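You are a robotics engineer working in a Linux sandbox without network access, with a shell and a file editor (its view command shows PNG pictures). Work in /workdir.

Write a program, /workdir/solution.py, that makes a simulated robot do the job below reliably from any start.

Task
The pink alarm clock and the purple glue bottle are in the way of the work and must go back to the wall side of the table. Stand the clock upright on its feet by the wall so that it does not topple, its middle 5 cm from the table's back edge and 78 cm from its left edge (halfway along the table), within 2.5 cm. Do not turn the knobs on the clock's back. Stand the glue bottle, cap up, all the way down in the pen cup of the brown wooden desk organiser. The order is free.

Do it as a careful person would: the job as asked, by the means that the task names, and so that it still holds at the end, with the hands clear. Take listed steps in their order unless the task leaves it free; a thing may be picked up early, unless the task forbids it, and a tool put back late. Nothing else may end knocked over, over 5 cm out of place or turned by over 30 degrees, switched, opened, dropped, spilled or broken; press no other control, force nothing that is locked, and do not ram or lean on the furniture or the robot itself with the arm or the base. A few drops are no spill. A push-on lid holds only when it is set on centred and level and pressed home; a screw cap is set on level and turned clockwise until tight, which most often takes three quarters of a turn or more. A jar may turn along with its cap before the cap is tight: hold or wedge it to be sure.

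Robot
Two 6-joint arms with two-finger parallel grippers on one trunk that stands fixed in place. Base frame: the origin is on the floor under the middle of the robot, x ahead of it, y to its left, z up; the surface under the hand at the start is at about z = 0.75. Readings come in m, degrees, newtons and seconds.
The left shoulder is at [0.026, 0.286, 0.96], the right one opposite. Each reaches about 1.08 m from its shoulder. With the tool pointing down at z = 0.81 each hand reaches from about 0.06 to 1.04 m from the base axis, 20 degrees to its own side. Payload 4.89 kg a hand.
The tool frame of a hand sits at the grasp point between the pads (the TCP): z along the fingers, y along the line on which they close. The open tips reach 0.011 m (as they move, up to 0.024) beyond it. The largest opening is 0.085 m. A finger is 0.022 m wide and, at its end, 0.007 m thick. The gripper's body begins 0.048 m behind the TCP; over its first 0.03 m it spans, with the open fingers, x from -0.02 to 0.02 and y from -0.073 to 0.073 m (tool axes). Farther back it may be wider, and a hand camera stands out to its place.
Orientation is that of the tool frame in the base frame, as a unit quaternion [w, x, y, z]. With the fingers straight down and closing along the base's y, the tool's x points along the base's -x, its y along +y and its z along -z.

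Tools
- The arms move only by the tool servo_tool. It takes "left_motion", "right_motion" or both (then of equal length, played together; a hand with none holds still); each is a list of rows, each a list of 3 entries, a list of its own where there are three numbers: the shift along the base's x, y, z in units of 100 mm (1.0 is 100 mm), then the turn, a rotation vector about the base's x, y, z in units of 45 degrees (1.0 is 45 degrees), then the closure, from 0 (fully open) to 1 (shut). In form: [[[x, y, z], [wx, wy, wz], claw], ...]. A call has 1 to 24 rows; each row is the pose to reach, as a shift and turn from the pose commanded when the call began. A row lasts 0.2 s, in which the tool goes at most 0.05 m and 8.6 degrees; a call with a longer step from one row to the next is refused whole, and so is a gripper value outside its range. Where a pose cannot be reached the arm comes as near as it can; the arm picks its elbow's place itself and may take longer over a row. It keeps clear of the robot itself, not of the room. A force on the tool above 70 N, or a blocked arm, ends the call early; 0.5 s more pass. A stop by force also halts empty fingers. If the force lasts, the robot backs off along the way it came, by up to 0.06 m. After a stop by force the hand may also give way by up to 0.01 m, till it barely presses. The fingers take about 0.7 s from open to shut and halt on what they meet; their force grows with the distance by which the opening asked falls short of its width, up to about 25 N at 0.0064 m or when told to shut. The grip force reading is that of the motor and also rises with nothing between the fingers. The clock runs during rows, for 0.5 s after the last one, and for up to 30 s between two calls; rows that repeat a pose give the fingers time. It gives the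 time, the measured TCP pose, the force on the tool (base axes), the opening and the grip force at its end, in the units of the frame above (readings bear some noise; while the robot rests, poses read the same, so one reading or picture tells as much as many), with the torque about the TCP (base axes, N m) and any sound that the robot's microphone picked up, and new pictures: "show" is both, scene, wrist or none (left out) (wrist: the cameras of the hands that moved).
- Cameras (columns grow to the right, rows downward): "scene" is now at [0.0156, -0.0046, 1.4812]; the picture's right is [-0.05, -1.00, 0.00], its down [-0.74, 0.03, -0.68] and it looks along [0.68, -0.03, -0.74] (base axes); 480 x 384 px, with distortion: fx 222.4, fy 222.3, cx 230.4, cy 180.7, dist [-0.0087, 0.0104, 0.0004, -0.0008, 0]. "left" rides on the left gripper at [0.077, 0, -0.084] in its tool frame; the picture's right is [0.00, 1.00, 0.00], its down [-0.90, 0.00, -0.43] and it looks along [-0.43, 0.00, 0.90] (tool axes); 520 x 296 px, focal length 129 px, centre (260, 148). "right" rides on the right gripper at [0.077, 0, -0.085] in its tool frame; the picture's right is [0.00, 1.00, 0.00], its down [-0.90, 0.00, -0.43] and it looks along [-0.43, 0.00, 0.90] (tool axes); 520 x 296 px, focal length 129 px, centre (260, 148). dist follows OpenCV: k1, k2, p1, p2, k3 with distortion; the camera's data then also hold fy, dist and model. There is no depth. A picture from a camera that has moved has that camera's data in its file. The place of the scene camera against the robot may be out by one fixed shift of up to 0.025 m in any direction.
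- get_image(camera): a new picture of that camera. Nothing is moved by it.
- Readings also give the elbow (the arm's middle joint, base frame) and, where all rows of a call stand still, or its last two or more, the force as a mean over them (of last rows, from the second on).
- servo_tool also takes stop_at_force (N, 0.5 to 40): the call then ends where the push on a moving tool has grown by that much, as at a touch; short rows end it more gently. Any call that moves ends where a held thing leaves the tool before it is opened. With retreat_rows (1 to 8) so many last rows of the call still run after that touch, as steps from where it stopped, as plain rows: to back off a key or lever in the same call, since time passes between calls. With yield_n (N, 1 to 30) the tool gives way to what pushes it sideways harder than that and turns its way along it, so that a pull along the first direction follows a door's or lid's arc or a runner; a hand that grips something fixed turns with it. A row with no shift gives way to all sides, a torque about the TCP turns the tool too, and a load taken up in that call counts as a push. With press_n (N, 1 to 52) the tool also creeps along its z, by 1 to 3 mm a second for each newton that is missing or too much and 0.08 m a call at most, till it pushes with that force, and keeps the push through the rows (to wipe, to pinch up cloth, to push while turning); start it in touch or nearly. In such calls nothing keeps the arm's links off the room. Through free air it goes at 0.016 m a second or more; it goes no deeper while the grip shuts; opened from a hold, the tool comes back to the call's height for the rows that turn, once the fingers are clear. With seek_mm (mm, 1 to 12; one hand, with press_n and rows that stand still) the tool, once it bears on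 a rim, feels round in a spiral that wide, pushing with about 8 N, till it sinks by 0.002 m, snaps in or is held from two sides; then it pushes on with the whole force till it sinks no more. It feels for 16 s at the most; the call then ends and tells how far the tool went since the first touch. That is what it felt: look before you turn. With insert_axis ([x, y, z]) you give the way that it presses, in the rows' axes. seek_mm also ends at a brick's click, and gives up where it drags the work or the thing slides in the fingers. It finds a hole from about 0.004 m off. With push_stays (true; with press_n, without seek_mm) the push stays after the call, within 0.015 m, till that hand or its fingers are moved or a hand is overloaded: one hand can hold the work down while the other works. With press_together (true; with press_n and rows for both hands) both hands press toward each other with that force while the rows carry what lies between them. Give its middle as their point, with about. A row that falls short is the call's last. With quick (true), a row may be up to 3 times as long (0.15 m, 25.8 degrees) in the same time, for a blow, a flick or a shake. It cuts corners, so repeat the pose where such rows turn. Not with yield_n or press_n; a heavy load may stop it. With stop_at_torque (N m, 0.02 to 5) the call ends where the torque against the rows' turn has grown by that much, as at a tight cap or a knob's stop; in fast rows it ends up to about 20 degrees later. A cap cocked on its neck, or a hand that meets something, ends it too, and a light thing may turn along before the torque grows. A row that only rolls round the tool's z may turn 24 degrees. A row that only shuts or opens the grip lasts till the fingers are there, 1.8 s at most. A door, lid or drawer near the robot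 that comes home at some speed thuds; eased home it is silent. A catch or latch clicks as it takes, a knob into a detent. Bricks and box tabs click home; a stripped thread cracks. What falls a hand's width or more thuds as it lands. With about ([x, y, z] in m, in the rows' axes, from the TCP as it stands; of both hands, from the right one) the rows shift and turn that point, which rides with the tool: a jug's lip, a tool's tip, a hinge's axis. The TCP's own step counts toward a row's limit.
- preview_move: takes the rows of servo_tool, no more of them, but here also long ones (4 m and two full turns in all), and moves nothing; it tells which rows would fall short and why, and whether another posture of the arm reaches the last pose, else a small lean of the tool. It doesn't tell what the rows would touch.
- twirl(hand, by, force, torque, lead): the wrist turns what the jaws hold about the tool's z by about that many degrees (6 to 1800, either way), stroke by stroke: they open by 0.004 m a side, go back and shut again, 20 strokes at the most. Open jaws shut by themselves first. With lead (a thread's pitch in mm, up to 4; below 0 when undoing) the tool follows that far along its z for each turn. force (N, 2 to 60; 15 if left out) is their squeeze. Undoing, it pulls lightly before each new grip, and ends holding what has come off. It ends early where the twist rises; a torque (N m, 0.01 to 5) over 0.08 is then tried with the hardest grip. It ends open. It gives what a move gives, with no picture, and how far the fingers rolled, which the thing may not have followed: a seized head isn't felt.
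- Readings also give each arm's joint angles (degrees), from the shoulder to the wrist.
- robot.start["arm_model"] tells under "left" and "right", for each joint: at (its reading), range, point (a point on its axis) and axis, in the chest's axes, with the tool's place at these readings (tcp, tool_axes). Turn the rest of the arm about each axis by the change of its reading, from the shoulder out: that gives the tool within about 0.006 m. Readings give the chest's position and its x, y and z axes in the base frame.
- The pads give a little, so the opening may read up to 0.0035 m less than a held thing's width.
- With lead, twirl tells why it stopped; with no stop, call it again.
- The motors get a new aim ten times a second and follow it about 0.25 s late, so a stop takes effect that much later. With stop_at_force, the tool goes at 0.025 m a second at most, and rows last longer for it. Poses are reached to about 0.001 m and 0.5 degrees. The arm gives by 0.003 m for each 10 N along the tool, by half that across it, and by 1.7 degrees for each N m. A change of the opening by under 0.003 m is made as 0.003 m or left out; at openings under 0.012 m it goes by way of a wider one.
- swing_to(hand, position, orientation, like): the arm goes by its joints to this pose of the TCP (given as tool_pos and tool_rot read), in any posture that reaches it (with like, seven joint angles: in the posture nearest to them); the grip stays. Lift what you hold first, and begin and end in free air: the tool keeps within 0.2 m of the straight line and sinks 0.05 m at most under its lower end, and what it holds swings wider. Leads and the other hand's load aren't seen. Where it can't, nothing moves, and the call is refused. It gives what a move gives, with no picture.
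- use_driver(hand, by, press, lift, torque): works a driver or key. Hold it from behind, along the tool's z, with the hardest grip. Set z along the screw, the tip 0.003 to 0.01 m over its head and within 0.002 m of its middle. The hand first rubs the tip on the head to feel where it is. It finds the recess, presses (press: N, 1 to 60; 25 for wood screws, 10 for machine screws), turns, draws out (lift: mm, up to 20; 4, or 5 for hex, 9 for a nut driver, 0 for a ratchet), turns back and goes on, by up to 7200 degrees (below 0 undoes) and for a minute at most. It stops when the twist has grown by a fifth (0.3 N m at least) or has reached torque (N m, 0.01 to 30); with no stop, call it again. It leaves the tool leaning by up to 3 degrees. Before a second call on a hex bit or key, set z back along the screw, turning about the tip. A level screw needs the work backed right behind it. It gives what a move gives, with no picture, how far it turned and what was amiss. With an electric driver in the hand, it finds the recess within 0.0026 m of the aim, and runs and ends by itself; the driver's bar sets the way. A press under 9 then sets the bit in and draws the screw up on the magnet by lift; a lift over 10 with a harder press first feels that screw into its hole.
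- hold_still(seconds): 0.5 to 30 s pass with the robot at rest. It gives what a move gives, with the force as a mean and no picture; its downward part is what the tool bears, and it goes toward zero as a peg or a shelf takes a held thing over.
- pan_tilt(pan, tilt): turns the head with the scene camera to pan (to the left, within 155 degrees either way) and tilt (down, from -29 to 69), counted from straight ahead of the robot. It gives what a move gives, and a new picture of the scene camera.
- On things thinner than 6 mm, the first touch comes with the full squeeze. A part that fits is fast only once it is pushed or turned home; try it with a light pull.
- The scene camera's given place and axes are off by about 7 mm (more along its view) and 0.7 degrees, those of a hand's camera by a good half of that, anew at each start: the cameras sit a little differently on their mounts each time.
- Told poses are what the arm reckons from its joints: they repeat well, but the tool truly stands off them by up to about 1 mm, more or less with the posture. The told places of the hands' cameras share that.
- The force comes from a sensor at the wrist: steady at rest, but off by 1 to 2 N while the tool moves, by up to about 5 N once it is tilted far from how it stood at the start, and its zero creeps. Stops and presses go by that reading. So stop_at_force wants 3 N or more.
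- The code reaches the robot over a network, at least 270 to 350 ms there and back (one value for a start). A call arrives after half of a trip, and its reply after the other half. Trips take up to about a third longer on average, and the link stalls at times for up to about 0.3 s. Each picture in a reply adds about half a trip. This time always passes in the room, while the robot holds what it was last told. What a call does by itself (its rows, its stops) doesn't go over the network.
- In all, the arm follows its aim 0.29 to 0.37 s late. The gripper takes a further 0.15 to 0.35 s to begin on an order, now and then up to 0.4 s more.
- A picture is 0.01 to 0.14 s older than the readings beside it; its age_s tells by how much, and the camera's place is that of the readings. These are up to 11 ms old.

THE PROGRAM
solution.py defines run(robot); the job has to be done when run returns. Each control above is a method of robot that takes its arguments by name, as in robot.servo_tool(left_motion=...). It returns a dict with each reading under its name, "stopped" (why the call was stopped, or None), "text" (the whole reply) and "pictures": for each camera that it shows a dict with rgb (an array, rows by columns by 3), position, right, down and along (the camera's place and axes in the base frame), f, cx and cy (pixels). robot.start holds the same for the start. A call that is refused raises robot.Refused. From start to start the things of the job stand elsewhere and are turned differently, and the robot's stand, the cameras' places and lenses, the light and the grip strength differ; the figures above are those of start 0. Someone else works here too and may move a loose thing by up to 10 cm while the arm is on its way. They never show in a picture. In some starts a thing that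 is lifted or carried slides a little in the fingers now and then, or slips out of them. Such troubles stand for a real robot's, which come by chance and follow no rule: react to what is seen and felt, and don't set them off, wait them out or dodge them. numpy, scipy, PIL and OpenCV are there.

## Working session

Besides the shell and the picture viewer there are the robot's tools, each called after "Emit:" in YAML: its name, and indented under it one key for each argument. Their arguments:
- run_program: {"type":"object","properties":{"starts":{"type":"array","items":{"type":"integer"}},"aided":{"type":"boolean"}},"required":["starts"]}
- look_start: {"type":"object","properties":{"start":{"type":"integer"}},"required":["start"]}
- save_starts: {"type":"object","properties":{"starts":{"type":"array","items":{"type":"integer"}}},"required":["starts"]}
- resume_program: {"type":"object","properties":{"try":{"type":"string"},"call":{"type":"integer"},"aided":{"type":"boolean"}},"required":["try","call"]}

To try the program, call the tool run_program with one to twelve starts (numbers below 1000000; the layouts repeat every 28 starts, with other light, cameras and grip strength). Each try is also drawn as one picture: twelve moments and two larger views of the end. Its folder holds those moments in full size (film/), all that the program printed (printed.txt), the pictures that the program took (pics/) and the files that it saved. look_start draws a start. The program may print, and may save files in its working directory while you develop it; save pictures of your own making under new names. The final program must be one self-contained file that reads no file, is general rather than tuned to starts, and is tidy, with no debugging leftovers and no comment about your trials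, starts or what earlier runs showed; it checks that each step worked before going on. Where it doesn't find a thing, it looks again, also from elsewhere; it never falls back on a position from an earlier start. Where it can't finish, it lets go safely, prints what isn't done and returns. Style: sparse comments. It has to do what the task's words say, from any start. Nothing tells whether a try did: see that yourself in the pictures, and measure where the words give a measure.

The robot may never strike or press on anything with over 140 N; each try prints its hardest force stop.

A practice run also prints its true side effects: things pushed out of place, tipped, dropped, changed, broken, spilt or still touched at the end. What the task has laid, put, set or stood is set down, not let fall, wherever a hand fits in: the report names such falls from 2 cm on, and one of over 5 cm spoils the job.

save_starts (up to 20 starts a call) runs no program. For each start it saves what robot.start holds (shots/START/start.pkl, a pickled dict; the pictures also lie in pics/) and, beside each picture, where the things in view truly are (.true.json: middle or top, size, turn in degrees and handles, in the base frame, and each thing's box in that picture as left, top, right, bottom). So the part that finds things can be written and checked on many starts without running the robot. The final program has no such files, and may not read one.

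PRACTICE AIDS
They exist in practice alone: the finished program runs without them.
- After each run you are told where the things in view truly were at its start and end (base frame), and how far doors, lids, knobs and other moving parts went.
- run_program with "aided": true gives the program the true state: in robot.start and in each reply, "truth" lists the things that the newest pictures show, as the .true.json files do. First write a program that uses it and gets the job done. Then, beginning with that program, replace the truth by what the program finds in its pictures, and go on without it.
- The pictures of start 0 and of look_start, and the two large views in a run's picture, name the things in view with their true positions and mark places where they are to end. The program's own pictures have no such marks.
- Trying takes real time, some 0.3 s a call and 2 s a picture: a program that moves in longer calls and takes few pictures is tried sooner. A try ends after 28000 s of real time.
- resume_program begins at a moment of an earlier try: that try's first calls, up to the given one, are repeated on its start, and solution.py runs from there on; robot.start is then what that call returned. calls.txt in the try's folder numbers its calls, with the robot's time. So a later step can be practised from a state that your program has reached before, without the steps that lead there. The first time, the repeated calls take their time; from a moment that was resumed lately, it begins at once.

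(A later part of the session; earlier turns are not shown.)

```bash
cd /workdir && wc dev/main.py && cat dev/main.py | sed -n 1,330p
```

```text
  865  4646 38902 dev/main.py
"""Stands the glue bottle in the organiser's pen cup and the alarm clock by the wall.

A place is a 4 x 4 frame in base coordinates; a thing's z is its up, its x points away from its front.
"""
from contextlib import suppress

import cv2
import numpy as np
from scipy.ndimage import map_coordinates, uniform_filter
from scipy.optimize import least_squares
from scipy.spatial.transform import Rotation

TABLE_Z = 0.75
FROM_BACK, FROM_LEFT = 0.05, 0.78
FULL_OPENING = 0.085
ATTEMPTS = 15
UP = np.array([0.0, 0.0, 1.0])
SIDE = {'left': 1, 'right': -1}


class Trouble(Exception):
    pass


class OutOfReach(Trouble):
    pass


# Geometry

def unit(v):
    return v / np.linalg.norm(v, axis=-1, keepdims=True)


def frame(point=(0, 0, 0), yaw=0.0, pitch=0.0, turn=(0, 0, 0)):
    out = np.eye(4)
    out[:3, :3] = (Rotation.from_rotvec(turn) * Rotation.from_euler('ZY', [yaw, pitch], degrees=True)).as_matrix()
    out[:3, 3] = point
    return out


def tool(point, yaw, lean):
    """A hand that leans by so many degrees from straight down toward the heading yaw."""
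    return frame(point, yaw, 180 - lean)


def placed(place, points):
    return np.asarray(points) @ place[:3, :3].T + place[:3, 3]


def moved(place, by=(0, 0, 0), turn=(0, 0, 0), back=0.0):
    out = frame(turn=turn) @ place
    out[:3, 3] = place[:3, 3] + by - back * place[:3, 2]
    return out


def at_height(place, z):
    return moved(place, UP * (z - place[2, 3]))


def turned(place, yaws):
    return [moved(place, turn=UP * np.radians(yaw)) for yaw in yaws]


def change(old, new):
    return new[:3, 3] - old[:3, 3], Rotation.from_matrix(new[:3, :3] @ old[:3, :3].T).as_rotvec()


def apart(old, new):
    shift, turn = change(old, new)
    return np.linalg.norm(shift) + 0.04 * np.linalg.norm(turn)


def tilt(place):
    return np.degrees(np.arccos(np.clip(place[2, 2], -1, 1)))


def lies(place):
    return tilt(place) > 35


def heading(place):
    return np.arctan2(-place[0, 1], place[1, 1])


def lowest_tip(hand):
    return placed(hand, [[x, 0, 0.023] for x in (-0.011, 0.011)])[:, 2].min()


def lathe(profile, place=np.eye(4)):
    """Points on a round body, from (height, radius) pairs in mm."""
    t = np.linspace(0, 2 * np.pi, 36, endpoint=False)
    rings = [np.c_[r * np.cos(t), r * np.sin(t), np.full(len(t), z)] for z, r in profile]
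    return placed(place, np.concatenate(rings) / 1000)


# Pictures

def sample(image, uv):
    return map_coordinates(image, [uv[..., 1], uv[..., 0]], order=1, mode='nearest')


class Camera:
    def __init__(self, place, picture, fix=np.zeros(6)):
        self.place = place @ frame(fix[:3], turn=fix[3:6])
        self.position = self.place[:3, 3]
        self.f, self.centre = picture['f'], np.array([picture['cx'], picture['cy']]) - 0.5
        self.size = np.array(picture['rgb'].shape[1::-1])

    def project(self, points):
        q = (points - self.position) @ self.place[:3, :3]
        return q[..., :2] / np.maximum(q[..., 2:], 1e-3) * self.f + self.centre

    def on_level(self, uv, z):
        ray = self.place[:3, :3] @ np.r_[(uv - self.centre) / self.f, 1]
        return self.position + ray * (z - self.position[2]) / min(ray[2], -1e-3)

    def shows(self, uv):
        return ((uv > 2) & (uv < self.size - 3)).all(-1)


def camera_place(position, right, down, along):
    u, _, v = np.linalg.svd(np.c_[right, down, along])
    return frame(position, turn=Rotation.from_matrix(u @ v).as_rotvec())


class View(Camera):
    """A picture with its colour cast taken out; r and b are the logs of red and blue over green."""

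    def __init__(self, picture, fix=np.zeros(6)):
        super().__init__(camera_place(*(picture[k] for k in ('position', 'right', 'down', 'along'))), picture, fix)
        red, green, blue = cv2.split(cv2.GaussianBlur(picture['rgb'].astype(np.float32), (0, 0), 0.7) + 4)
        cast = np.log(red / green) + 0.55 * np.log(blue / green)
        plain = cast[(green > 50) & (np.abs(cast) < 0.2)]
        self.green = green * np.exp(np.median(plain) / 1.55 if plain.size else 0)
        self.r, self.b = np.log(red / self.green), np.log(blue / self.green)
        self.light = (red + self.green + blue) / 3
        self.pinkness = red - self.green + 0.55 * (blue - self.green)


FINGER_EDGES = np.array([
    [9.95, -49.0, 8.76, 9.86, -42.6, 8.7], [10.18, -42.03, 9.29, -11.81, -42.3, 9.17],
    [-11.51, -43.15, 8.98, -11.52, -43.11, -28.52], [11.88, -71.9, -58.14, 12.32, -73.97, -37.72],
    [10.08, -14.46, -48.71, 10.09, -6.74, -48.72], [10.14, -7.12, -48.93, 10.14, -0.12, -50.82],
    [6.99, -56.01, -28.17, 6.97, -55.78, -2.89]]).reshape(-1, 2, 3) / 1000
MOUNT = {hand: camera_place([0.0769, 0, z], [0, 1, 0], [-0.9025, 0, -0.4307], [-0.4307, 0, 0.9025])
         for hand, z in (('left', -0.0845), ('right', -0.0859))}


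def calibrate(picture, hand):
    """How the hand's camera is off its told place, from the open fingers, and the share of their edges that agree."""
    grey = cv2.GaussianBlur(picture['rgb'].astype(np.float32).mean(2), (0, 0), 0.8) + 20
    edges = np.concatenate([FINGER_EDGES, FINGER_EDGES[:, ::-1] * [1, -1, 1]])
    t = np.linspace(0.2, 0.8, 6)[:, None]
    points = (edges[:, :1] * (1 - t) + edges[:, 1:] * t).reshape(-1, 3)
    ahead = points + 1e-3 * np.repeat(edges[:, 1] - edges[:, 0], len(t), 0)

    def outline(fix):
        camera = Camera(MOUNT[hand], picture, fix)
        uv = camera.project(points)
        return uv, unit(camera.project(ahead) - uv)[:, ::-1] * [1, -1]

    def miss(fix):
        off = ((outline(fix)[0] - found) * normals).sum(1) + fix[6]
        return np.r_[off[clear] / 0.2, fix[3:6] / 0.006, fix[6] / 0.2]

    normals = outline(np.zeros(6))[1]
    shifts = np.mgrid[-14:15, -14:15, -14:15].reshape(3, -1).T / 1000
    uv = Camera(MOUNT[hand], picture).project(points - (shifts @ MOUNT[hand][:3, :3].T)[:, None])
    rise = np.log(sample(grey, uv + 2.5 * normals) / sample(grey, uv - 2.5 * normals))
    fix = np.r_[shifts[np.clip(rise, -0.2, 0.5).mean(1).argmax()], 0, 0, 0, 0]
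    for reach in (4, 3, 2):
        uv, normals = outline(fix)
        steps = np.arange(-reach, reach + 0.01, 0.25)
        line, half = uv[:, None] + normals[:, None] * steps[:, None], 0.75 * normals[:, None]
        rise = sample(grey, line + half) - sample(grey, line - half)
        weight = np.clip(rise - 0.7 * rise.max(1, keepdims=True), 0, None) + 1e-9
        found = uv + normals * (weight @ steps / weight.sum(1))[:, None]
        clear = (rise.max(1) > 6) & (uv[:, 1] < len(grey) - 4)
        fix = least_squares(miss, fix, loss='soft_l1', x_scale=[1e-3] * 6 + [0.1]).x
    return fix[:6], (np.abs(miss(fix)[:-4]) < 2.5).sum() / len(points)


def table_edge(view, axis, across, along):
    """Where, within across, the warm wood gives way to something plain along a base axis; None if nowhere."""
    u, v = np.arange(*across, 0.001), np.arange(*along, 0.002)
    grid = np.meshgrid(u, v, indexing='ij')
    uv = view.project(np.dstack([grid[axis], grid[1 - axis], np.full(grid[0].shape, TABLE_Z)]))

    def mean(values, first, last):
        return np.roll(uniform_filter(values, (last - first + 1, 5)), -(first + last) // 2, 0)

    def spread(values, first, last):
        return np.sqrt(np.abs(mean(values ** 2, first, last) - mean(values, first, last) ** 2))

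    warmth, light = sample(view.r - view.b, uv), np.log(sample(view.light, uv))
    usable = view.shows(uv) & (light > 3.8) & (np.abs(sample(view.r + 0.55 * view.b, uv)) < 0.15)
    edge = ((mean(usable * 1.0, -20, 40) > 0.99) & (mean(warmth, -20, -4) > 0.2)
            & (spread(warmth, 10, 40) < 0.035) & (spread(light, -20, 20) < 0.15))
    votes = (np.clip(mean(warmth, -12, -2) - mean(warmth, 2, 12) - 0.04, 0, 0.2) * edge).sum(1)
    votes[:20] = votes[-40:] = 0
    if votes.max() < 0.5:
        return None
    weight = np.clip(votes - 0.6 * votes.max(), 0, None) * (np.abs(u - u[votes.argmax()]) < 0.01)
    return weight @ u / weight.sum()


# Things

UPRIGHT = np.array([0.01, 0.01, 0.0005, 0.003, 0.003, 0.15])
LOOSE = np.array([0.01, 0.01, 0.005, 0.08, 0.08, 0.15])


class Thing:
    """A union of convex parts whose outline is matched to pictures."""

    face = None

    def hulls(self, view, place):
        parts = list(self.parts)
        facing = unit(view.position - place[:3, 3]) @ place[:3, 0]
        if self.face is not None and abs(facing) > 0.3:
            parts.append(self.face * [-np.sign(facing), 1, 1])
        hulls = []
        for part in parts:
            uv = view.project(placed(place, part))
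            corners = cv2.convexHull(uv.astype(np.float32), returnPoints=False)[:, 0]
            hulls.append((part[corners], uv[corners]))
        return hulls

    def outline(self, view, place):
        """Points of the thing on its outline in the view, and the outward directions there."""
        hulls, solid = self.hulls(view, place), len(self.parts)
        sides = [np.roll(uv, -1, 0) - uv + 1e-9 for _, uv in hulls]
        outward = [unit(side)[:, ::-1] * [1, -1] for side in sides]
        points, normals = [], []
        for i, (part, uv) in enumerate(hulls):
            length = np.r_[0, np.cumsum(np.linalg.norm(sides[i], axis=1))]
            at = np.interp(np.arange(0, length[-1], max(1.5, length[-1] / 150)), length, np.arange(len(length)))
            k, t = at.astype(int), (at % 1)[:, None]
            here = uv[k] + sides[i][k] * t
            free = view.shows(here)
            for j in range(solid):
                if j != i < solid:
                    free &= ((here[:, None] - hulls[j][1]) * outward[j]).sum(2).max(1) > 1.5
            points.append((part[k] * (1 - t) + np.roll(part, -1, 0)[k] * t)[free])
            normals.append(outward[i][k][free] * (1 if i < solid else -1))
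        return np.concatenate(points), np.concatenate(normals)

    def edges(self, view, place, reach):
        """The outline's points that have an edge within reach pixels, with those edges."""
        points, normals = self.outline(view, place)
        uv = view.project(placed(place, points))
        steps = np.arange(-reach - 1.5, reach + 1.6, 0.25)
        line, half = uv[:, None] + normals[:, None] * steps[:, None], 0.75 * normals[:, None]
        contrast = self.contrast(view)
        fall = sample(contrast, line - half) - sample(contrast, line + half)
        inside = sample(self.colour(view) * 1.0, line - 2.5 * half) > 0.3
        peak = (fall * inside * (np.abs(steps) <= reach)).argmax(1)
        height = fall[np.arange(len(peak)), peak]
        weight = np.clip(fall - 0.6 * height[:, None], 0, None) * (np.abs(steps - steps[peak, None]) <= 1.5) + 1e-9
        found = uv + normals * (weight @ steps / weight.sum(1))[:, None]
        good = (peak > 0) & (height > 3)
        return points[good], normals[good], found[good], len(points)

    def fit(self, views, guess, slack):
        """The place near guess whose outline lies on the edges, and the share of the outline that does.

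        slack tells how far it may shift along (m) and turn about (rad) the base's axes.
        """
        def place(x):
            return moved(guess, *np.split(x * slack, 2))

        def miss(x):
            at = place(x)
            return np.concatenate([((view.project(placed(at, points)) - found) * normals).sum(1)
                                   for view, (points, normals, found, _) in zip(views, seen)])

        x = np.zeros(6)
        for reach in (6, 4, 3, 2, 1.5, 1.5):
            seen = [self.edges(view, place(x), reach) for view in views]
            for _ in range(3):
                off = miss(x)
                slope = np.array([miss(x + d) - off for d in np.eye(6) * 1e-3]) * 1e3
                weighted = slope / (1 + (off / (0.3 * reach)) ** 2)
                x = x - np.linalg.solve(weighted @ slope.T + np.eye(6), weighted @ off + x)
        close = max(1, 0.0012 * views[-1].f / np.linalg.norm(views[-1].position - guess[:3, 3]))
        return place(x), (np.abs(miss(x)) < close).sum() / max(1, sum(s[3] for s in seen))

    def cover(self, view, place, above=0.0):
        """The share of the outline, from the height above on, that has the thing's colour just inside it."""
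        points, normals = self.outline(view, place)
        points = placed(place, points)
        depth = max(1.5, 0.004 * view.f / np.linalg.norm(view.position - place[:3, 3]))
        inside = (view.project(points) - depth * normals)[points[:, 2] > above]
        return sample(self.colour(view) * 1.0, inside).sum() / max(10, len(inside))

    def slack(self, place):
        return LOOSE if lies(place) else UPRIGHT

    def pattern(self, view, place):
        """Weights that reward the thing's colour inside its outline and punish it around, and their corner."""
        hulls = [uv for _, uv in self.hulls(view, place)]
        rim = int(np.clip(np.sqrt(cv2.contourArea(hulls[0].astype(np.float32))) / 5, 3, 12))
        corner = np.floor(np.concatenate(hulls).min(0)).astype(int) - rim
        size = np.ceil(np.concatenate(hulls).max(0)).astype(int) + rim + 1 - corner
        if (size > view.size).any():
            return None, corner
        inside = np.zeros(size[::-1], np.uint8)
        for i, uv in enumerate(hulls):
            cv2.fillConvexPoly(inside, np.round((uv - corner) * 16).astype(np.int32), int(i < len(self.parts)), shift=4)
        around = cv2.dilate(inside, np.ones((2 * rim + 1,) * 2, np.uint8)) - inside
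        return np.float32(inside / max(1, inside.sum()) - around / max(1, around.sum())), corner

    def match(self, view, mask, place, roam):
        """The best score of the pattern within roam pixels of place, and where that is."""
        weights, corner = self.pattern(view, place)
        if weights is None:
            return -1.0, place
        size = np.array(weights.shape[::-1]) + 2 * roam
        window = cv2.warpAffine(mask, np.float32(np.c_[np.eye(2), roam - corner]), tuple(map(int, size)))
        _, score, _, best = cv2.minMaxLoc(cv2.matchTemplate(window, weights, cv2.TM_CCORR))
        point = view.on_level(view.project(place[:3, 3]) + best - roam, place[2, 3])
        return score, moved(place, point - place[:3, 3])

    def search(self, view, near=None):
        """The resting place that best explains a patch of the thing's colour; None if none does."""
        mask = np.float32(self.patch(view))
        _, _, stats, middles = cv2.connectedComponentsWithStats(np.uint8(mask))
        guesses = []
```

```bash
cd /workdir && cat dev/main.py | sed -n 330,700p
```

```text
        guesses = []
        for (*_, width, height, area), middle in zip(stats[1:], middles[1:]):
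            point = view.on_level(middle, self.rests[0][2, 3])
            if not 0.1 < point[0] < 1.3 or (near is not None and np.linalg.norm(point - near[:3, 3]) > 0.25):
                continue
            if area < (0.025 * view.f / np.linalg.norm(point - view.position)) ** 2:
                continue
            for rest in self.rests:
                place = moved(rest, view.on_level(middle, rest[2, 3]) - rest[:3, 3])
                place = self.match(view, mask, place, int(max(width, height) // 2 + 2))[1]
                guesses.append(self.match(view, mask, place, 3))
        guesses.sort(key=lambda guess: -guess[0])
        standing = [place for _, place in guesses if not lies(place)][:3]
        lying = [place for _, place in guesses if lies(place)][:3]
        propped = [moved(place, (view.position - place[:3, 3]) * rise / (view.position[2] - place[2, 3]))
                   for place in lying for rise in (0.015, 0.03)]
        best, best_score = None, 0.45
        for guess in standing + lying + propped:
            place, agreement = self.fit([view], guess, self.slack(guess))
            score = (self.match(view, mask, place, 0)[0] + agreement) / 2 - 0.05 * lies(guess)
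            if score > best_score:
                best, best_score = place, score
        return best

    def grips(self, place):
        """Ways to take the thing; the leans from 90 degrees on serve only to shift one that lies."""
        ways = [(lean, 0) for lean in self.leans] + [(lean, roll) for lean in (90, 125) for roll in (0, 180)]
        for spin, spin_cost in self.spins.items():
            for lean, roll in ways:
                hand, squeeze = self.hold(place, lean)
                yield Grip(place @ frame(yaw=spin), hand @ frame(yaw=roll), self.width, squeeze,
                           cost=spin_cost + min(4, abs(lean - self.leans[0]) / 8))


class Bottle(Thing):
    name = 'the glue bottle'
    width, ajar, entry_height = 0.03, 0.055, 0.155
    leans, spins = (45, 35, 55), dict.fromkeys(range(-105, 106, 15), 0)
    parts = [lathe([(-67.6, 12.8), (-65.6, 14.75), (32, 14.75), (39.3, 12.6), (46.6, 8.5)]),
             lathe([(46.6, 7.8), (63.3, 7.8), (76, 4.2)])]
    standing, lying = frame(UP * (TABLE_Z + 0.068)), frame(UP * (TABLE_Z + 0.015), 0, 90)
    rests = [standing] + turned(lying, range(0, 360, 15))

    def colour(self, view):
        return (view.r + 0.55 * view.b > 0.2) & (view.r < 0.8)

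    def patch(self, view):
        mauve = np.uint8(self.colour(view) & (view.r < 0.68) & (view.b > -0.45 * view.r))
        return cv2.morphologyEx(mauve, cv2.MORPH_OPEN, np.ones((3, 3), np.uint8))

    def contrast(self, view):
        return view.pinkness - 0.7 * view.green

    def hold(self, place, lean):
        # The tips go just past the axis, to stay clear of the pens, and far enough below the shoulder for a slide.
        tips = [0.006, 0, 0.0145] if lean < 90 else [0.011, 0, -0.005]
        return moved(tool(tips, 0, lean), back=0.022), self.width


class Clock(Thing):
    name = 'the alarm clock'
    width, ajar, entry_height = 0.0825, FULL_OPENING, 0.08
    leans, spins = (50, 42, 58, 34, 28, 22), {0: 0, 180: 20}
    middle = np.array([0.003, 0, 0])
    dome = [(0, 18.5), (4.7, 17.4), (8.7, 14.2), (11.8, 9.3), (13.4, 3.2)]
    parts = [lathe([(-24, 37.7), (-23.1, 39.8), (-21, 40.7), (19, 37.5), (21, 35.5)], frame(pitch=90)),
             lathe(dome, frame([-0.0011, 0.0232, 0.0359], 90, 31)),
             lathe(dome, frame([-0.0011, -0.0232, 0.0359], -90, 31))]
    face = lathe([(-21.2, 31.3)], frame(pitch=90))
    standing, lying = frame(UP * (TABLE_Z + 0.061)), frame(UP * (TABLE_Z + 0.03), 0, 90)
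    rests = turned(standing, range(-90, 90, 15)) + turned(lying, range(0, 360, 15))

    def colour(self, view):
        return (view.r > 0.5) & (view.b > 0)

    def patch(self, view):
        return self.colour(view) & (view.b > 0.16 * view.r)

    def contrast(self, view):
        return view.pinkness

    def hold(self, place, lean):
        # Standing, it is taken lightly by the bells; lying, firmly by the case. Both are far from the knobs.
        if lies(place):
            return tool([-0.006, 0, 0.003], 0, lean), self.width
        return tool([0.003 if lean > 30 else -0.003, 0, 0.019], 0, lean), 0.004


class Organiser(Thing):
    name = 'the desk organiser'
    parts = [np.array([[x, y, z] for x in (-28.5, 30) for y in (-74.8, 73.6) for z in (-46, 46.5)]) / 1000]
    rests = turned(frame(UP * (TABLE_Z + 0.046)), range(-60, 61, 15))
    cup_floor, cup_depth = np.array([0, 0.0465, -0.042]), 0.0885

    def colour(self, view):
        return (view.r > 0.25) & (view.b < -0.7 * view.r) & (view.green < 75)

    patch = colour

    def contrast(self, view):
        return -view.light


BOTTLE, CLOCK, ORGANISER = Bottle(), Clock(), Organiser()


class Grip:
    """A way to take a thing: the hand's place, and held, the thing's place in the hand."""

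    def __init__(self, place, hand, width, squeeze, cost):
        hand = place @ hand
        self.hand = moved(hand, UP * max(0, TABLE_Z + 0.003 - lowest_tip(hand)))
        self.held = np.linalg.inv(self.hand) @ place
        self.width, self.squeeze, self.route = width, squeeze, None
        self.cost = cost + 10 * abs(hand[2, 1])

    def hand_for(self, place):
        return place @ np.linalg.inv(self.held)


# Arms

class Arm:
    def __init__(self, robot, hand):
        self.robot, self.hand = robot, hand
        self.asked, self.holding, self.engaged = FULL_OPENING, None, False
        self.fix, self.fix_quality = np.zeros(6), 0.5
        self.shoulder = np.array([0.06, 0.42 * SIDE[hand], 0.96])
        self.rest = tool([0.65, 0.3 * SIDE[hand], 1.3], 0, 45)
        self.read(robot.start)

    def read(self, reply):
        w, *v = reply[self.hand + '_tool_rot']
        self.place = frame(reply[self.hand + '_tool_pos'], turn=Rotation.from_quat([*v, w]).as_rotvec())
        self.opening = reply[self.hand + '_opening']

    def yaw(self, place):
        """The hand's heading, counted so that the wrist stays between its stops."""
        x, y, _ = placed(place, [0, 0, -0.242]) - self.shoulder
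        pan = np.arctan2(y, x) + SIDE[self.hand] * np.arcsin(min(1, 0.134 / np.hypot(x, y)))
        return pan + (heading(place) - pan + np.pi) % (2 * np.pi) - np.pi

    def path(self, places, step, swing):
        path, last = [], self.place
        for place in places:
            yaw = UP * (self.yaw(place) - self.yaw(last)) * (np.cos(heading(place) - heading(last)) < 0.9)
            shift, turn = change(last, moved(place, turn=-yaw))
            angle = np.degrees(np.hypot(np.linalg.norm(turn[:2]), abs(turn[2]) + abs(yaw[2])))
            n = int(np.ceil(max(1, np.linalg.norm(shift) / step, angle / swing)))
            path += [moved(moved(last, shift * k / n, turn * k / n), turn=yaw * k / n) for k in range(1, n + 1)]
            last = place
        return path

    def rows(self, path):
        claw = float(np.clip(1 - self.asked / FULL_OPENING, 0, 1))
        changes = [change(self.place, place) for place in path]
        return {self.hand + '_motion': [[(shift * 10).tolist(), (turn * 4 / np.pi).tolist(), claw]
                                        for shift, turn in changes]}

    def reaches(self, *places):
        paths = (self.path(places, step, 200 * step) for step in (0.1, 0.15, 0.25, 0.6))
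        path = next(path for path in paths if len(path) <= 24)
        try:
            return 'fall short' not in self.robot.preview_move(**self.rows(path))['text']
        except self.robot.Refused:
            return False

    def send(self, path, **options):
        try:
            reply = self.robot.servo_tool(**self.rows(path), **options)
        except self.robot.Refused as error:
            raise Trouble(f'a move was refused: {error}')
        self.read(reply)
        if self.holding and ('left the tool' in (reply['stopped'] or '') or self.opening < self.least_opening):
            self.holding = None
            raise Trouble('it slipped out of the fingers')
        return reply['stopped']

    def go(self, *places, step=0.04, touch=None):
        """Moves through the places; with touch (N), tells whether a touch ended the move."""
        path = self.path(places, step, 7)
        for first in range(0, len(path), 24):
            piece = path[first:first + 24]
            stopped = self.send(piece, **({'stop_at_force': touch} if touch else {}))
            if stopped and touch:
                return True
            if stopped or apart(self.place, piece[-1]) > 0.012:
                raise Trouble('the arm could not finish a move')
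        return False

    def open(self, opening=FULL_OPENING):
        self.holding = None
        if opening != self.asked:
            self.asked = opening
            self.send([self.place] * 3)

    def let_go(self):
        """Opens just enough and draws the fingers back along their length."""
        if self.engaged:
            self.engaged = False
            self.open(min(FULL_OPENING, max(self.asked, self.opening + 0.008)))
            self.go(moved(self.place, back=0.07), step=0.012)
        self.open()

    def carry_back(self):
        if self.holding:
            route = self.holding.route
            self.go(at_height(self.place, route[-1][2, 3]), *route[::-1])

    def set_down(self):
        if self.holding:
            self.go(at_height(self.place, self.holding.hand[2, 3] - 0.015), step=0.005, touch=4)
            self.holding = None

    def retire(self):
        """Sets down what is still held, where it was taken if possible, and brings the hand clear."""
        for step in (self.carry_back, self.set_down):
            with suppress(Trouble):
                step()
        if not self.holding:
            for step in (self.let_go, self.park):
                with suppress(Trouble):
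                    step()

    def take(self, grip):
        self.asked = grip.width - grip.squeeze
        self.send([self.place] * 3)
        self.least_opening = grip.width - min(0.006, 0.7 * grip.squeeze)
        if not self.least_opening < self.opening < grip.width + 0.004:
            raise Trouble('the fingers did not close on it')
        self.holding = grip

    def look(self):
        picture = self.robot.get_image(camera=self.hand)['pictures'][self.hand]
        if self.fix_quality < 0.97 and self.opening > FULL_OPENING - 0.001:
            fix, quality = calibrate(picture, self.hand)
            if quality > self.fix_quality:
                self.fix, self.fix_quality = fix, quality
        return View(picture, self.fix)

    def park(self):
        if apart(self.place, self.rest) > 0.01:
            if self.place[2, 3] < 0.97:
                with suppress(Trouble):
                    self.go(at_height(self.place, 1.0))
            self.go(self.rest)

    def strain(self, hand):
        """How awkward a place of the hand is: the wrist likes to be ahead of the trunk at half stretch."""
        wrist = placed(hand, [0.1, 0, -0.242])
        return ((np.linalg.norm(wrist - self.shoulder) - 0.55) / 0.2) ** 2 + 20 * max(0, 0.2 - wrist[0])


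# The job

class Job:
    def __init__(self, robot):
        self.robot = robot
        self.arms = [Arm(robot, hand) for hand in SIDE]
        self.places, self.bad_grips = {}, []
        self.clock_middle = None

    def park(self, but=None):
        for arm in self.arms:
            if arm is not but:
                arm.park()

    def prepare(self):
        self.park()
        for arm in self.arms:
            arm.look()
        self.locate(CLOCK)

    def look_at(self, x, y):
        """A close picture of a point on the table, by whichever hand gets there most easily."""
        lookouts = [tool([min(x - short, 0.82), max(y, -0.4), 1.0], 0, lean) for short, lean in ((0.1, 25), (0, 0))]
        options = [(arm, lookout) for lookout in lookouts for arm in self.arms]
        for arm, lookout in sorted(options, key=lambda option: option[0].strain(option[1])):
            self.park(but=arm)
            path = at_height(arm.place, max(arm.place[2, 3], 1.0)), lookout
            if arm.reaches(*path):
                arm.go(*path)
                return arm.look()
        return None

    def views(self):
        """Looks from one place after another, for as long as the caller goes on asking."""
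        for pan, down in ((0, 47), (20, 55), (-20, 55)):
            self.park()
            yield View(self.robot.pan_tilt(pan=pan, tilt=down)['pictures']['scene'])
        for y in (0.05, -0.3, 0.4):
            yield from filter(None, (self.look_at(x, y) for x in (0.9, 0.65, 0.4)))

    def locate(self, thing):
        """The thing's place, made sure of in a close picture, and that picture."""
        for view in self.views():
            rough = thing.search(view)
            close = None if rough is None else self.look_at(*rough[:2, 3])
            place = None if close is None else thing.search(close, near=rough)
            if place is not None:
                self.places[thing] = place
                return place, close
        raise Trouble(f'{thing.name} was not found')

    def clock_goal(self):
        """Measures the table's left edge, then its back edge where the clock is to stand."""
        arm = self.arms[0]
        self.park()

        def measure(lookouts, axis, across, along):
            for lookout in lookouts:
                if arm.reaches(lookout):
                    arm.go(lookout)
                    edge = table_edge(arm.look(), axis, across, along)
                    if edge is not None:
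                        return edge
            raise Trouble("the table's edge was not found")

        left = measure([tool([x, y, 1.03], 0, 10) for x, y in ((0.7, 0.75), (0.6, 0.9), (0.6, 0.6))],
                       1, (0.4, 1.2), (0.45, 1.0))
        y = left - FROM_LEFT
        back = measure([tool([x, y + aside, 1.0], 0, 25) for x, aside in ((0.85, 0), (0.85, 0.55), (0.75, 0.3))],
                       0, (0.8, 1.3), (y - 0.4, left))
        return np.array([back - FROM_BACK, y, CLOCK.standing[2, 3]])

    def plan(self, thing, place, goal, wall):
        """The arm and the grip that take the thing from place to goal most easily."""
        def possible(hand):
            bulk = placed(hand, [[0, -0.05, -0.05], [0, 0.05, -0.05], [0.077, 0, -0.085], [0, 0, -0.242]])
            return hand[2, 2] < -0.45 and abs(hand[2, 1]) < 0.5 and (bulk[:, 0] + [0.025, 0.025, 0.03, 0.07]).max() < wall

        def cost(option):
            arm, grip = option
            start, end = grip.hand, grip.hand_for(goal)
            low = placed(start, [[0, 0, 0.02], [0.04, 0, -0.06], [0.077, 0, -0.1], [0.077, 0, -0.16]])[:, :2]
            crowding = sum(max(0, 0.11 - np.linalg.norm(low - other, axis=1).min()) for other in self.others(thing))
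            failures = sum(apart(start, hand) < 0.012 for hand in self.bad_grips)
            swing = abs(arm.yaw(end) - arm.yaw(start))
            return grip.cost + arm.strain(start) + arm.strain(end) + swing + 100 * crowding + 2 * failures

        grips = [grip for grip in thing.grips(place) if possible(grip.hand) and possible(grip.hand_for(goal))]
        for arm, grip in sorted([(arm, grip) for arm in self.arms if not arm.holding for grip in grips], key=cost):
            self.park(but=arm)
            beyond = moved(grip.hand_for(goal), 0.025 * unit(goal[:3, 3] - arm.shoulder))
            if arm.reaches(*self.approach(grip), *self.route(thing, grip, goal),
                           moved(beyond, UP * thing.entry_height), beyond):
                return arm, grip
        raise OutOfReach('it is out of reach')

    def others(self, thing):
        return [place[:2, 3] for other, place in self.places.items() if other not in (thing, ORGANISER)]

    @staticmethod
    def approach(grip):
        return moved(grip.hand, UP * 0.125, back=0.035), moved(grip.hand, UP * 0.035, back=0.035), grip.hand

    def route(self, thing, grip, goal):
        """Up, tilted as at the goal, across no higher than needed, and to above the goal."""
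        end = grip.hand_for(goal)
        short = moved(end, [-0.13, 0, 0])
        track = np.linspace((grip.hand @ grip.held)[:2, 3], (short @ grip.held)[:2, 3], 40)
        blocked = any(np.linalg.norm(track - other, axis=1).min() < 0.06 + thing.width for other in self.others(thing))
        z = max(end[2, 3] + (0.17 if blocked else 0.08), grip.hand[2, 3] + 0.04)
        lifted = at_height(grip.hand, z)
        level = moved(end, lifted[:3, 3] - end[:3, 3], UP * (heading(lifted) - heading(end)))
        over = moved(end, UP * thing.entry_height)
        return lifted, level, at_height(short, z), moved(over, [-0.07, 0, 0]), over

    @staticmethod
    def same_grip(thing, place, grip):
        return min(thing.grips(place), key=lambda new: apart(grip.hand, new.hand))
```

```bash
cd /workdir && cat dev/main.py | sed -n '700,$p'; cat dev/hook.py; cat mk.sh
```

```text
        return min(thing.grips(place), key=lambda new: apart(grip.hand, new.hand))

    def pick(self, thing, place, goal, wall):
        """Takes the thing, looking anew at each stage of the approach, and carries it to above the goal."""
        for _ in range(4):
            arm, planned = self.plan(thing, place, goal, wall)
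            self.bad_grips.append(planned.hand)
            arm.go(self.approach(planned)[0])
            above = arm.look()
            place = thing.search(above, near=place)
            if place is None:
                raise Trouble('it is no longer where it was seen')
            grip = self.same_grip(thing, place, planned)
            if apart(planned.hand, grip.hand) < 0.025:
                break
        else:
            raise Trouble('its place stays unclear')
        arm.open(thing.ajar)
        arm.go(self.approach(grip)[1], step=0.03)
        near = arm.look()
        place = thing.fit([above, near], place, LOOSE)[0]
        self.confirm(thing, near, place)
        grip = self.same_grip(thing, place, grip)
        arm.go(self.approach(grip)[1])
        arm.engaged = True
        arm.go(grip.hand, step=0.005, touch=8)
        if apart(arm.place, grip.hand) > 0.005:
            raise Trouble('something is in the way of the fingers')
        self.confirm(thing, arm.look(), place)
        grip.route = self.route(thing, grip, goal)
        arm.take(grip)
        self.bad_grips.pop()
        arm.go(grip.route[0], step=0.025)
        arm.go(*grip.route[1:])
        return arm, grip

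    def fetch(self, thing, goal):
        """Picks the thing for goal; if no arm can, first shifts it to the bare front of the table."""
        wall = goal[0, 3] + 0.035
        place = self.locate(thing)[0]
        with suppress(OutOfReach):
            return self.pick(thing, place, goal, wall)
        y = max((0.15, -0.1), key=lambda y: min([0.18] + [abs(y - other[1]) for other in self.others(thing)]))
        spot = moved(thing.lying if lies(place) else thing.standing, [wall - 0.62, y, 0])
        arm, grip = self.pick(thing, place, spot, wall)
        arm.go(moved(grip.hand_for(spot), UP * 0.05))
        self.lower(arm, spot)
        arm.let_go()
        return self.pick(thing, self.locate(thing)[0], goal, wall)

    @staticmethod
    def confirm(thing, view, place):
        seen = thing.fit([view], place, thing.slack(place))[0]
        if thing.cover(view, seen) < 0.45 or np.linalg.norm(change(place, seen)[0]) > 0.006:
            raise Trouble('it has been moved')

    @staticmethod
    def see_held(thing, arm, view):
        """Measures how the thing now sits in the fingers, where it may have slid and swung."""
        grip = arm.holding
        guesses = [moved(arm.place, -UP * slide, swing * arm.place[:3, 1]) @ grip.held
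                   for slide in (0, 0.008, 0.016, 0.024) for swing in (0, -0.15, 0.15)]
        place = max((thing.fit([view], guess, LOOSE) for guess in guesses), key=lambda fit: fit[1])[0]
        if thing.cover(view, place) < 0.45:
            raise Trouble('it does not sit in the fingers as it should')
        grip.held = np.linalg.inv(arm.place) @ place

    @staticmethod
    def lower(arm, goal):
        """Lowers the held thing on to goal by touch; tells by how much it stopped short."""
        hand = arm.holding.hand_for(goal)
        if not (arm.go(moved(hand, UP * 0.015), step=0.005, touch=3.5)
                or arm.go(moved(hand, UP * -0.012), step=0.0025, touch=3.5)):
            raise Trouble('nothing was felt under it')
        return arm.place[2, 3] - hand[2, 3]

    def check(self, arm, goal, test, complaint):
        if not test(arm.look()):
            view = self.look_at(*goal[:2, 3])
            if view is None or not test(view):
                raise Trouble(complaint)

    def put_bottle(self):
        def seat(spot=(0.001, 0.005)):
            # The pens take up the front and the right of the cup.
            return organiser @ frame(ORGANISER.cup_floor + [*spot, BOTTLE.standing[2, 3] - TABLE_Z], yaw=-15)

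        def seated(view):
            place = BOTTLE.fit([view], seat(), np.array([0.002, 0.002, 0.01, 0.03, 0.03, 0.001]))[0]
            return BOTTLE.cover(view, place, above=seat()[2, 3] + 0.028) > 0.7 and place[2, 3] < seat()[2, 3] + 0.008

        organiser, view = self.locate(ORGANISER)
        if seated(view):
            return
        arm, grip = self.fetch(BOTTLE, seat())
        for spot in ((0.001, 0.005), (0.001, 0.005), (0.0, 0.002), (0.003, 0.007), (-0.002, 0.006), (0.004, 0.003)):
            for _ in range(4):
                view, earlier = arm.look(), organiser
                self.see_held(BOTTLE, arm, view)
                organiser = ORGANISER.search(view, near=organiser)
                if organiser is None:
                    raise Trouble('the organiser is no longer where it was seen')
                above = moved(grip.hand_for(seat(spot)), UP * 0.145)
                arm.go(above, step=0.015)
                if apart(earlier, organiser) < 0.005:
                    break
            # The fingers don't fit into the cup: they stop just over its rim.
            rim = placed(organiser, ORGANISER.cup_floor)[2] + ORGANISER.cup_depth
            arm.go(moved(above, UP * (rim + 0.0015 - lowest_tip(above))), step=0.005, touch=4)
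            if (arm.place @ grip.held)[2, 3] < seat()[2, 3] + 0.0195:
                break
            arm.go(above, step=0.015)
        else:
            raise Trouble('it does not go down into the cup')
        arm.let_go()
        self.places[BOTTLE] = seat()
        self.check(arm, seat(), seated, 'it is not seen all the way down in the cup')

    def put_clock(self):
        def stand(spot=(0.012, 0.005)):
            # A little toward the wall, the feet stay clear of what lies in front.
            return frame(self.clock_middle - CLOCK.middle + [*spot, 0])

        def stands(view):
            place, agreement = CLOCK.fit([view], goal, np.array([0.01, 0.01, 0.003, 0.05, 0.05, 0.15]))
            off = np.linalg.norm((placed(place, CLOCK.middle) - self.clock_middle)[:2])
            return agreement > 0.4 and tilt(place) < 6 and off < 0.021

        if self.clock_middle is None:
            self.clock_middle = self.clock_goal()
        arm, grip = self.fetch(CLOCK, stand())
        for spot in ((0.012, 0.005), (0.016, 0), (0.012, 0.005), (0.004, -0.002), (0.012, 0.011)):
            goal = stand(spot)
            for height in (0.06, 0.045):
                self.see_held(CLOCK, arm, arm.look())
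                arm.go(moved(grip.hand_for(goal), UP * height), step=0.015)
            if self.lower(arm, goal) < 0.004:
                break
            arm.go(moved(grip.hand_for(goal), UP * 0.06), step=0.015)
        else:
            raise Trouble('there is no free spot for its feet')
        arm.let_go()
        self.places[CLOCK] = goal
        self.check(arm, goal, stands, 'it is not seen upright at its place')

    def retire(self):
        for arm in self.arms:
            arm.retire()

    def attempt(self, step, what):
        for _ in range(ATTEMPTS):
            try:
                return step()
            except Trouble as trouble:
                reason = trouble
                print(f'{what}: {reason}')
            self.retire()
        print(f'Not done: {what} ({reason}).')


def run(robot):
    job = Job(robot)
    job.attempt(job.prepare, 'getting ready')
    job.attempt(job.put_bottle, 'standing the glue bottle in the pen cup')
    job.attempt(job.put_clock, 'standing the alarm clock by the wall')
    job.retire()


# ---- development hook ----
import pickle as _pk
def note(*a):
    with open('notes.txt', 'a') as f, np.printoptions(suppress=True, linewidth=250, precision=4): print(*a, file=f)
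def _d(p):
    if p is None: return None
    return '%s yaw %.1f tilt %.1f' % (np.round(p[:3, 3], 4), np.degrees(np.arctan2(-p[0, 1], p[1, 1])), tilt(p))
def _wrap(cls, name, show, static=False):
    f = getattr(cls, name)
    def g(*a, **k):
        _depth[0] += 1
        try: r = f(*a, **k)
        finally: _depth[0] -= 1
        s = show(a, r)
        if s: note('  ', name, s)
        return r
    setattr(cls, name, staticmethod(g) if static else g)
_depth = [0]
import inspect as _in
_wrap(Thing, 'search', lambda a, r: f'{a[0].name} {_d(r)}')
_wrap(Thing, 'fit', lambda a, r: None if any(f.function == 'search' for f in _in.stack(0)[:6]) else f'{a[0].name} {_d(r[0])} q {r[1]:.2f} moved {np.round(change(a[2], r[0])[0] * 1000, 1)} {np.round(np.degrees(change(a[2], r[0])[1]), 1)}')
_wrap(Job, 'plan', lambda a, r: f'{r[0].hand} {_d(r[1].hand)}')
_wrap(Job, 'clock_goal', lambda a, r: f'{r}')
_wrap(Job, 'lower', lambda a, r: f'gap {r:.4f}', True)
_te, _cal = table_edge, calibrate
def table_edge(*a):
    r = _te(*a); note('   edge', a[1], r); return r
def calibrate(*a):
    r = _cal(*a); note('   calibrate', a[1], r[1]); return r
class _Proxy:
    def __init__(self, robot):
        self._r, self.start, self.Refused, self.log = robot, robot.start, robot.Refused, [('start', None, robot.start)]
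    def __getattr__(self, name):
        def call(**k):
            try: r = getattr(self._r, name)(**k)
            except self.Refused as e:
                self.log.append((name, k, str(e))); note('REFUSED', name, e); raise
            self.log.append((name, k, r))
            if name == 'servo_tool':
                h = 'left' if 'left_motion' in k else 'right'
                note(len(self.log) - 1, 'servo', h, r['time_s'], r[h + '_tool_pos'], r[h + '_ft_force'], r[h + '_opening'], (r['stopped'] or '')[:70], [l for l in r['text'].split('\n') if 'sound' in l or 'heard' in l] or '')
            elif name == 'preview_move':
                if 'fall short' in r['text']: note(len(self.log) - 1, 'preview', list(k), r['text'][:140].replace('\n', ' '))
            else:
                T = {t['name']: t for t in r.get('truth', [])}
                note(len(self.log) - 1, name, k, [(n[:6], T[n]['centre'], T[n]['yaw'], T[n]['tilt']) for n in ('alarm clock', 'glue bottle') if n in T] or '')
            return r
        return call
_run = run
def run(robot):
    p = _Proxy(robot)
    try: _run(p)
    finally: _pk.dump(p.log, open('calls.pkl', 'wb'))
#!/bin/bash
cd /workdir; cat dev/main.py "$@" > solution.py; python3 -m py_compile solution.py
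```

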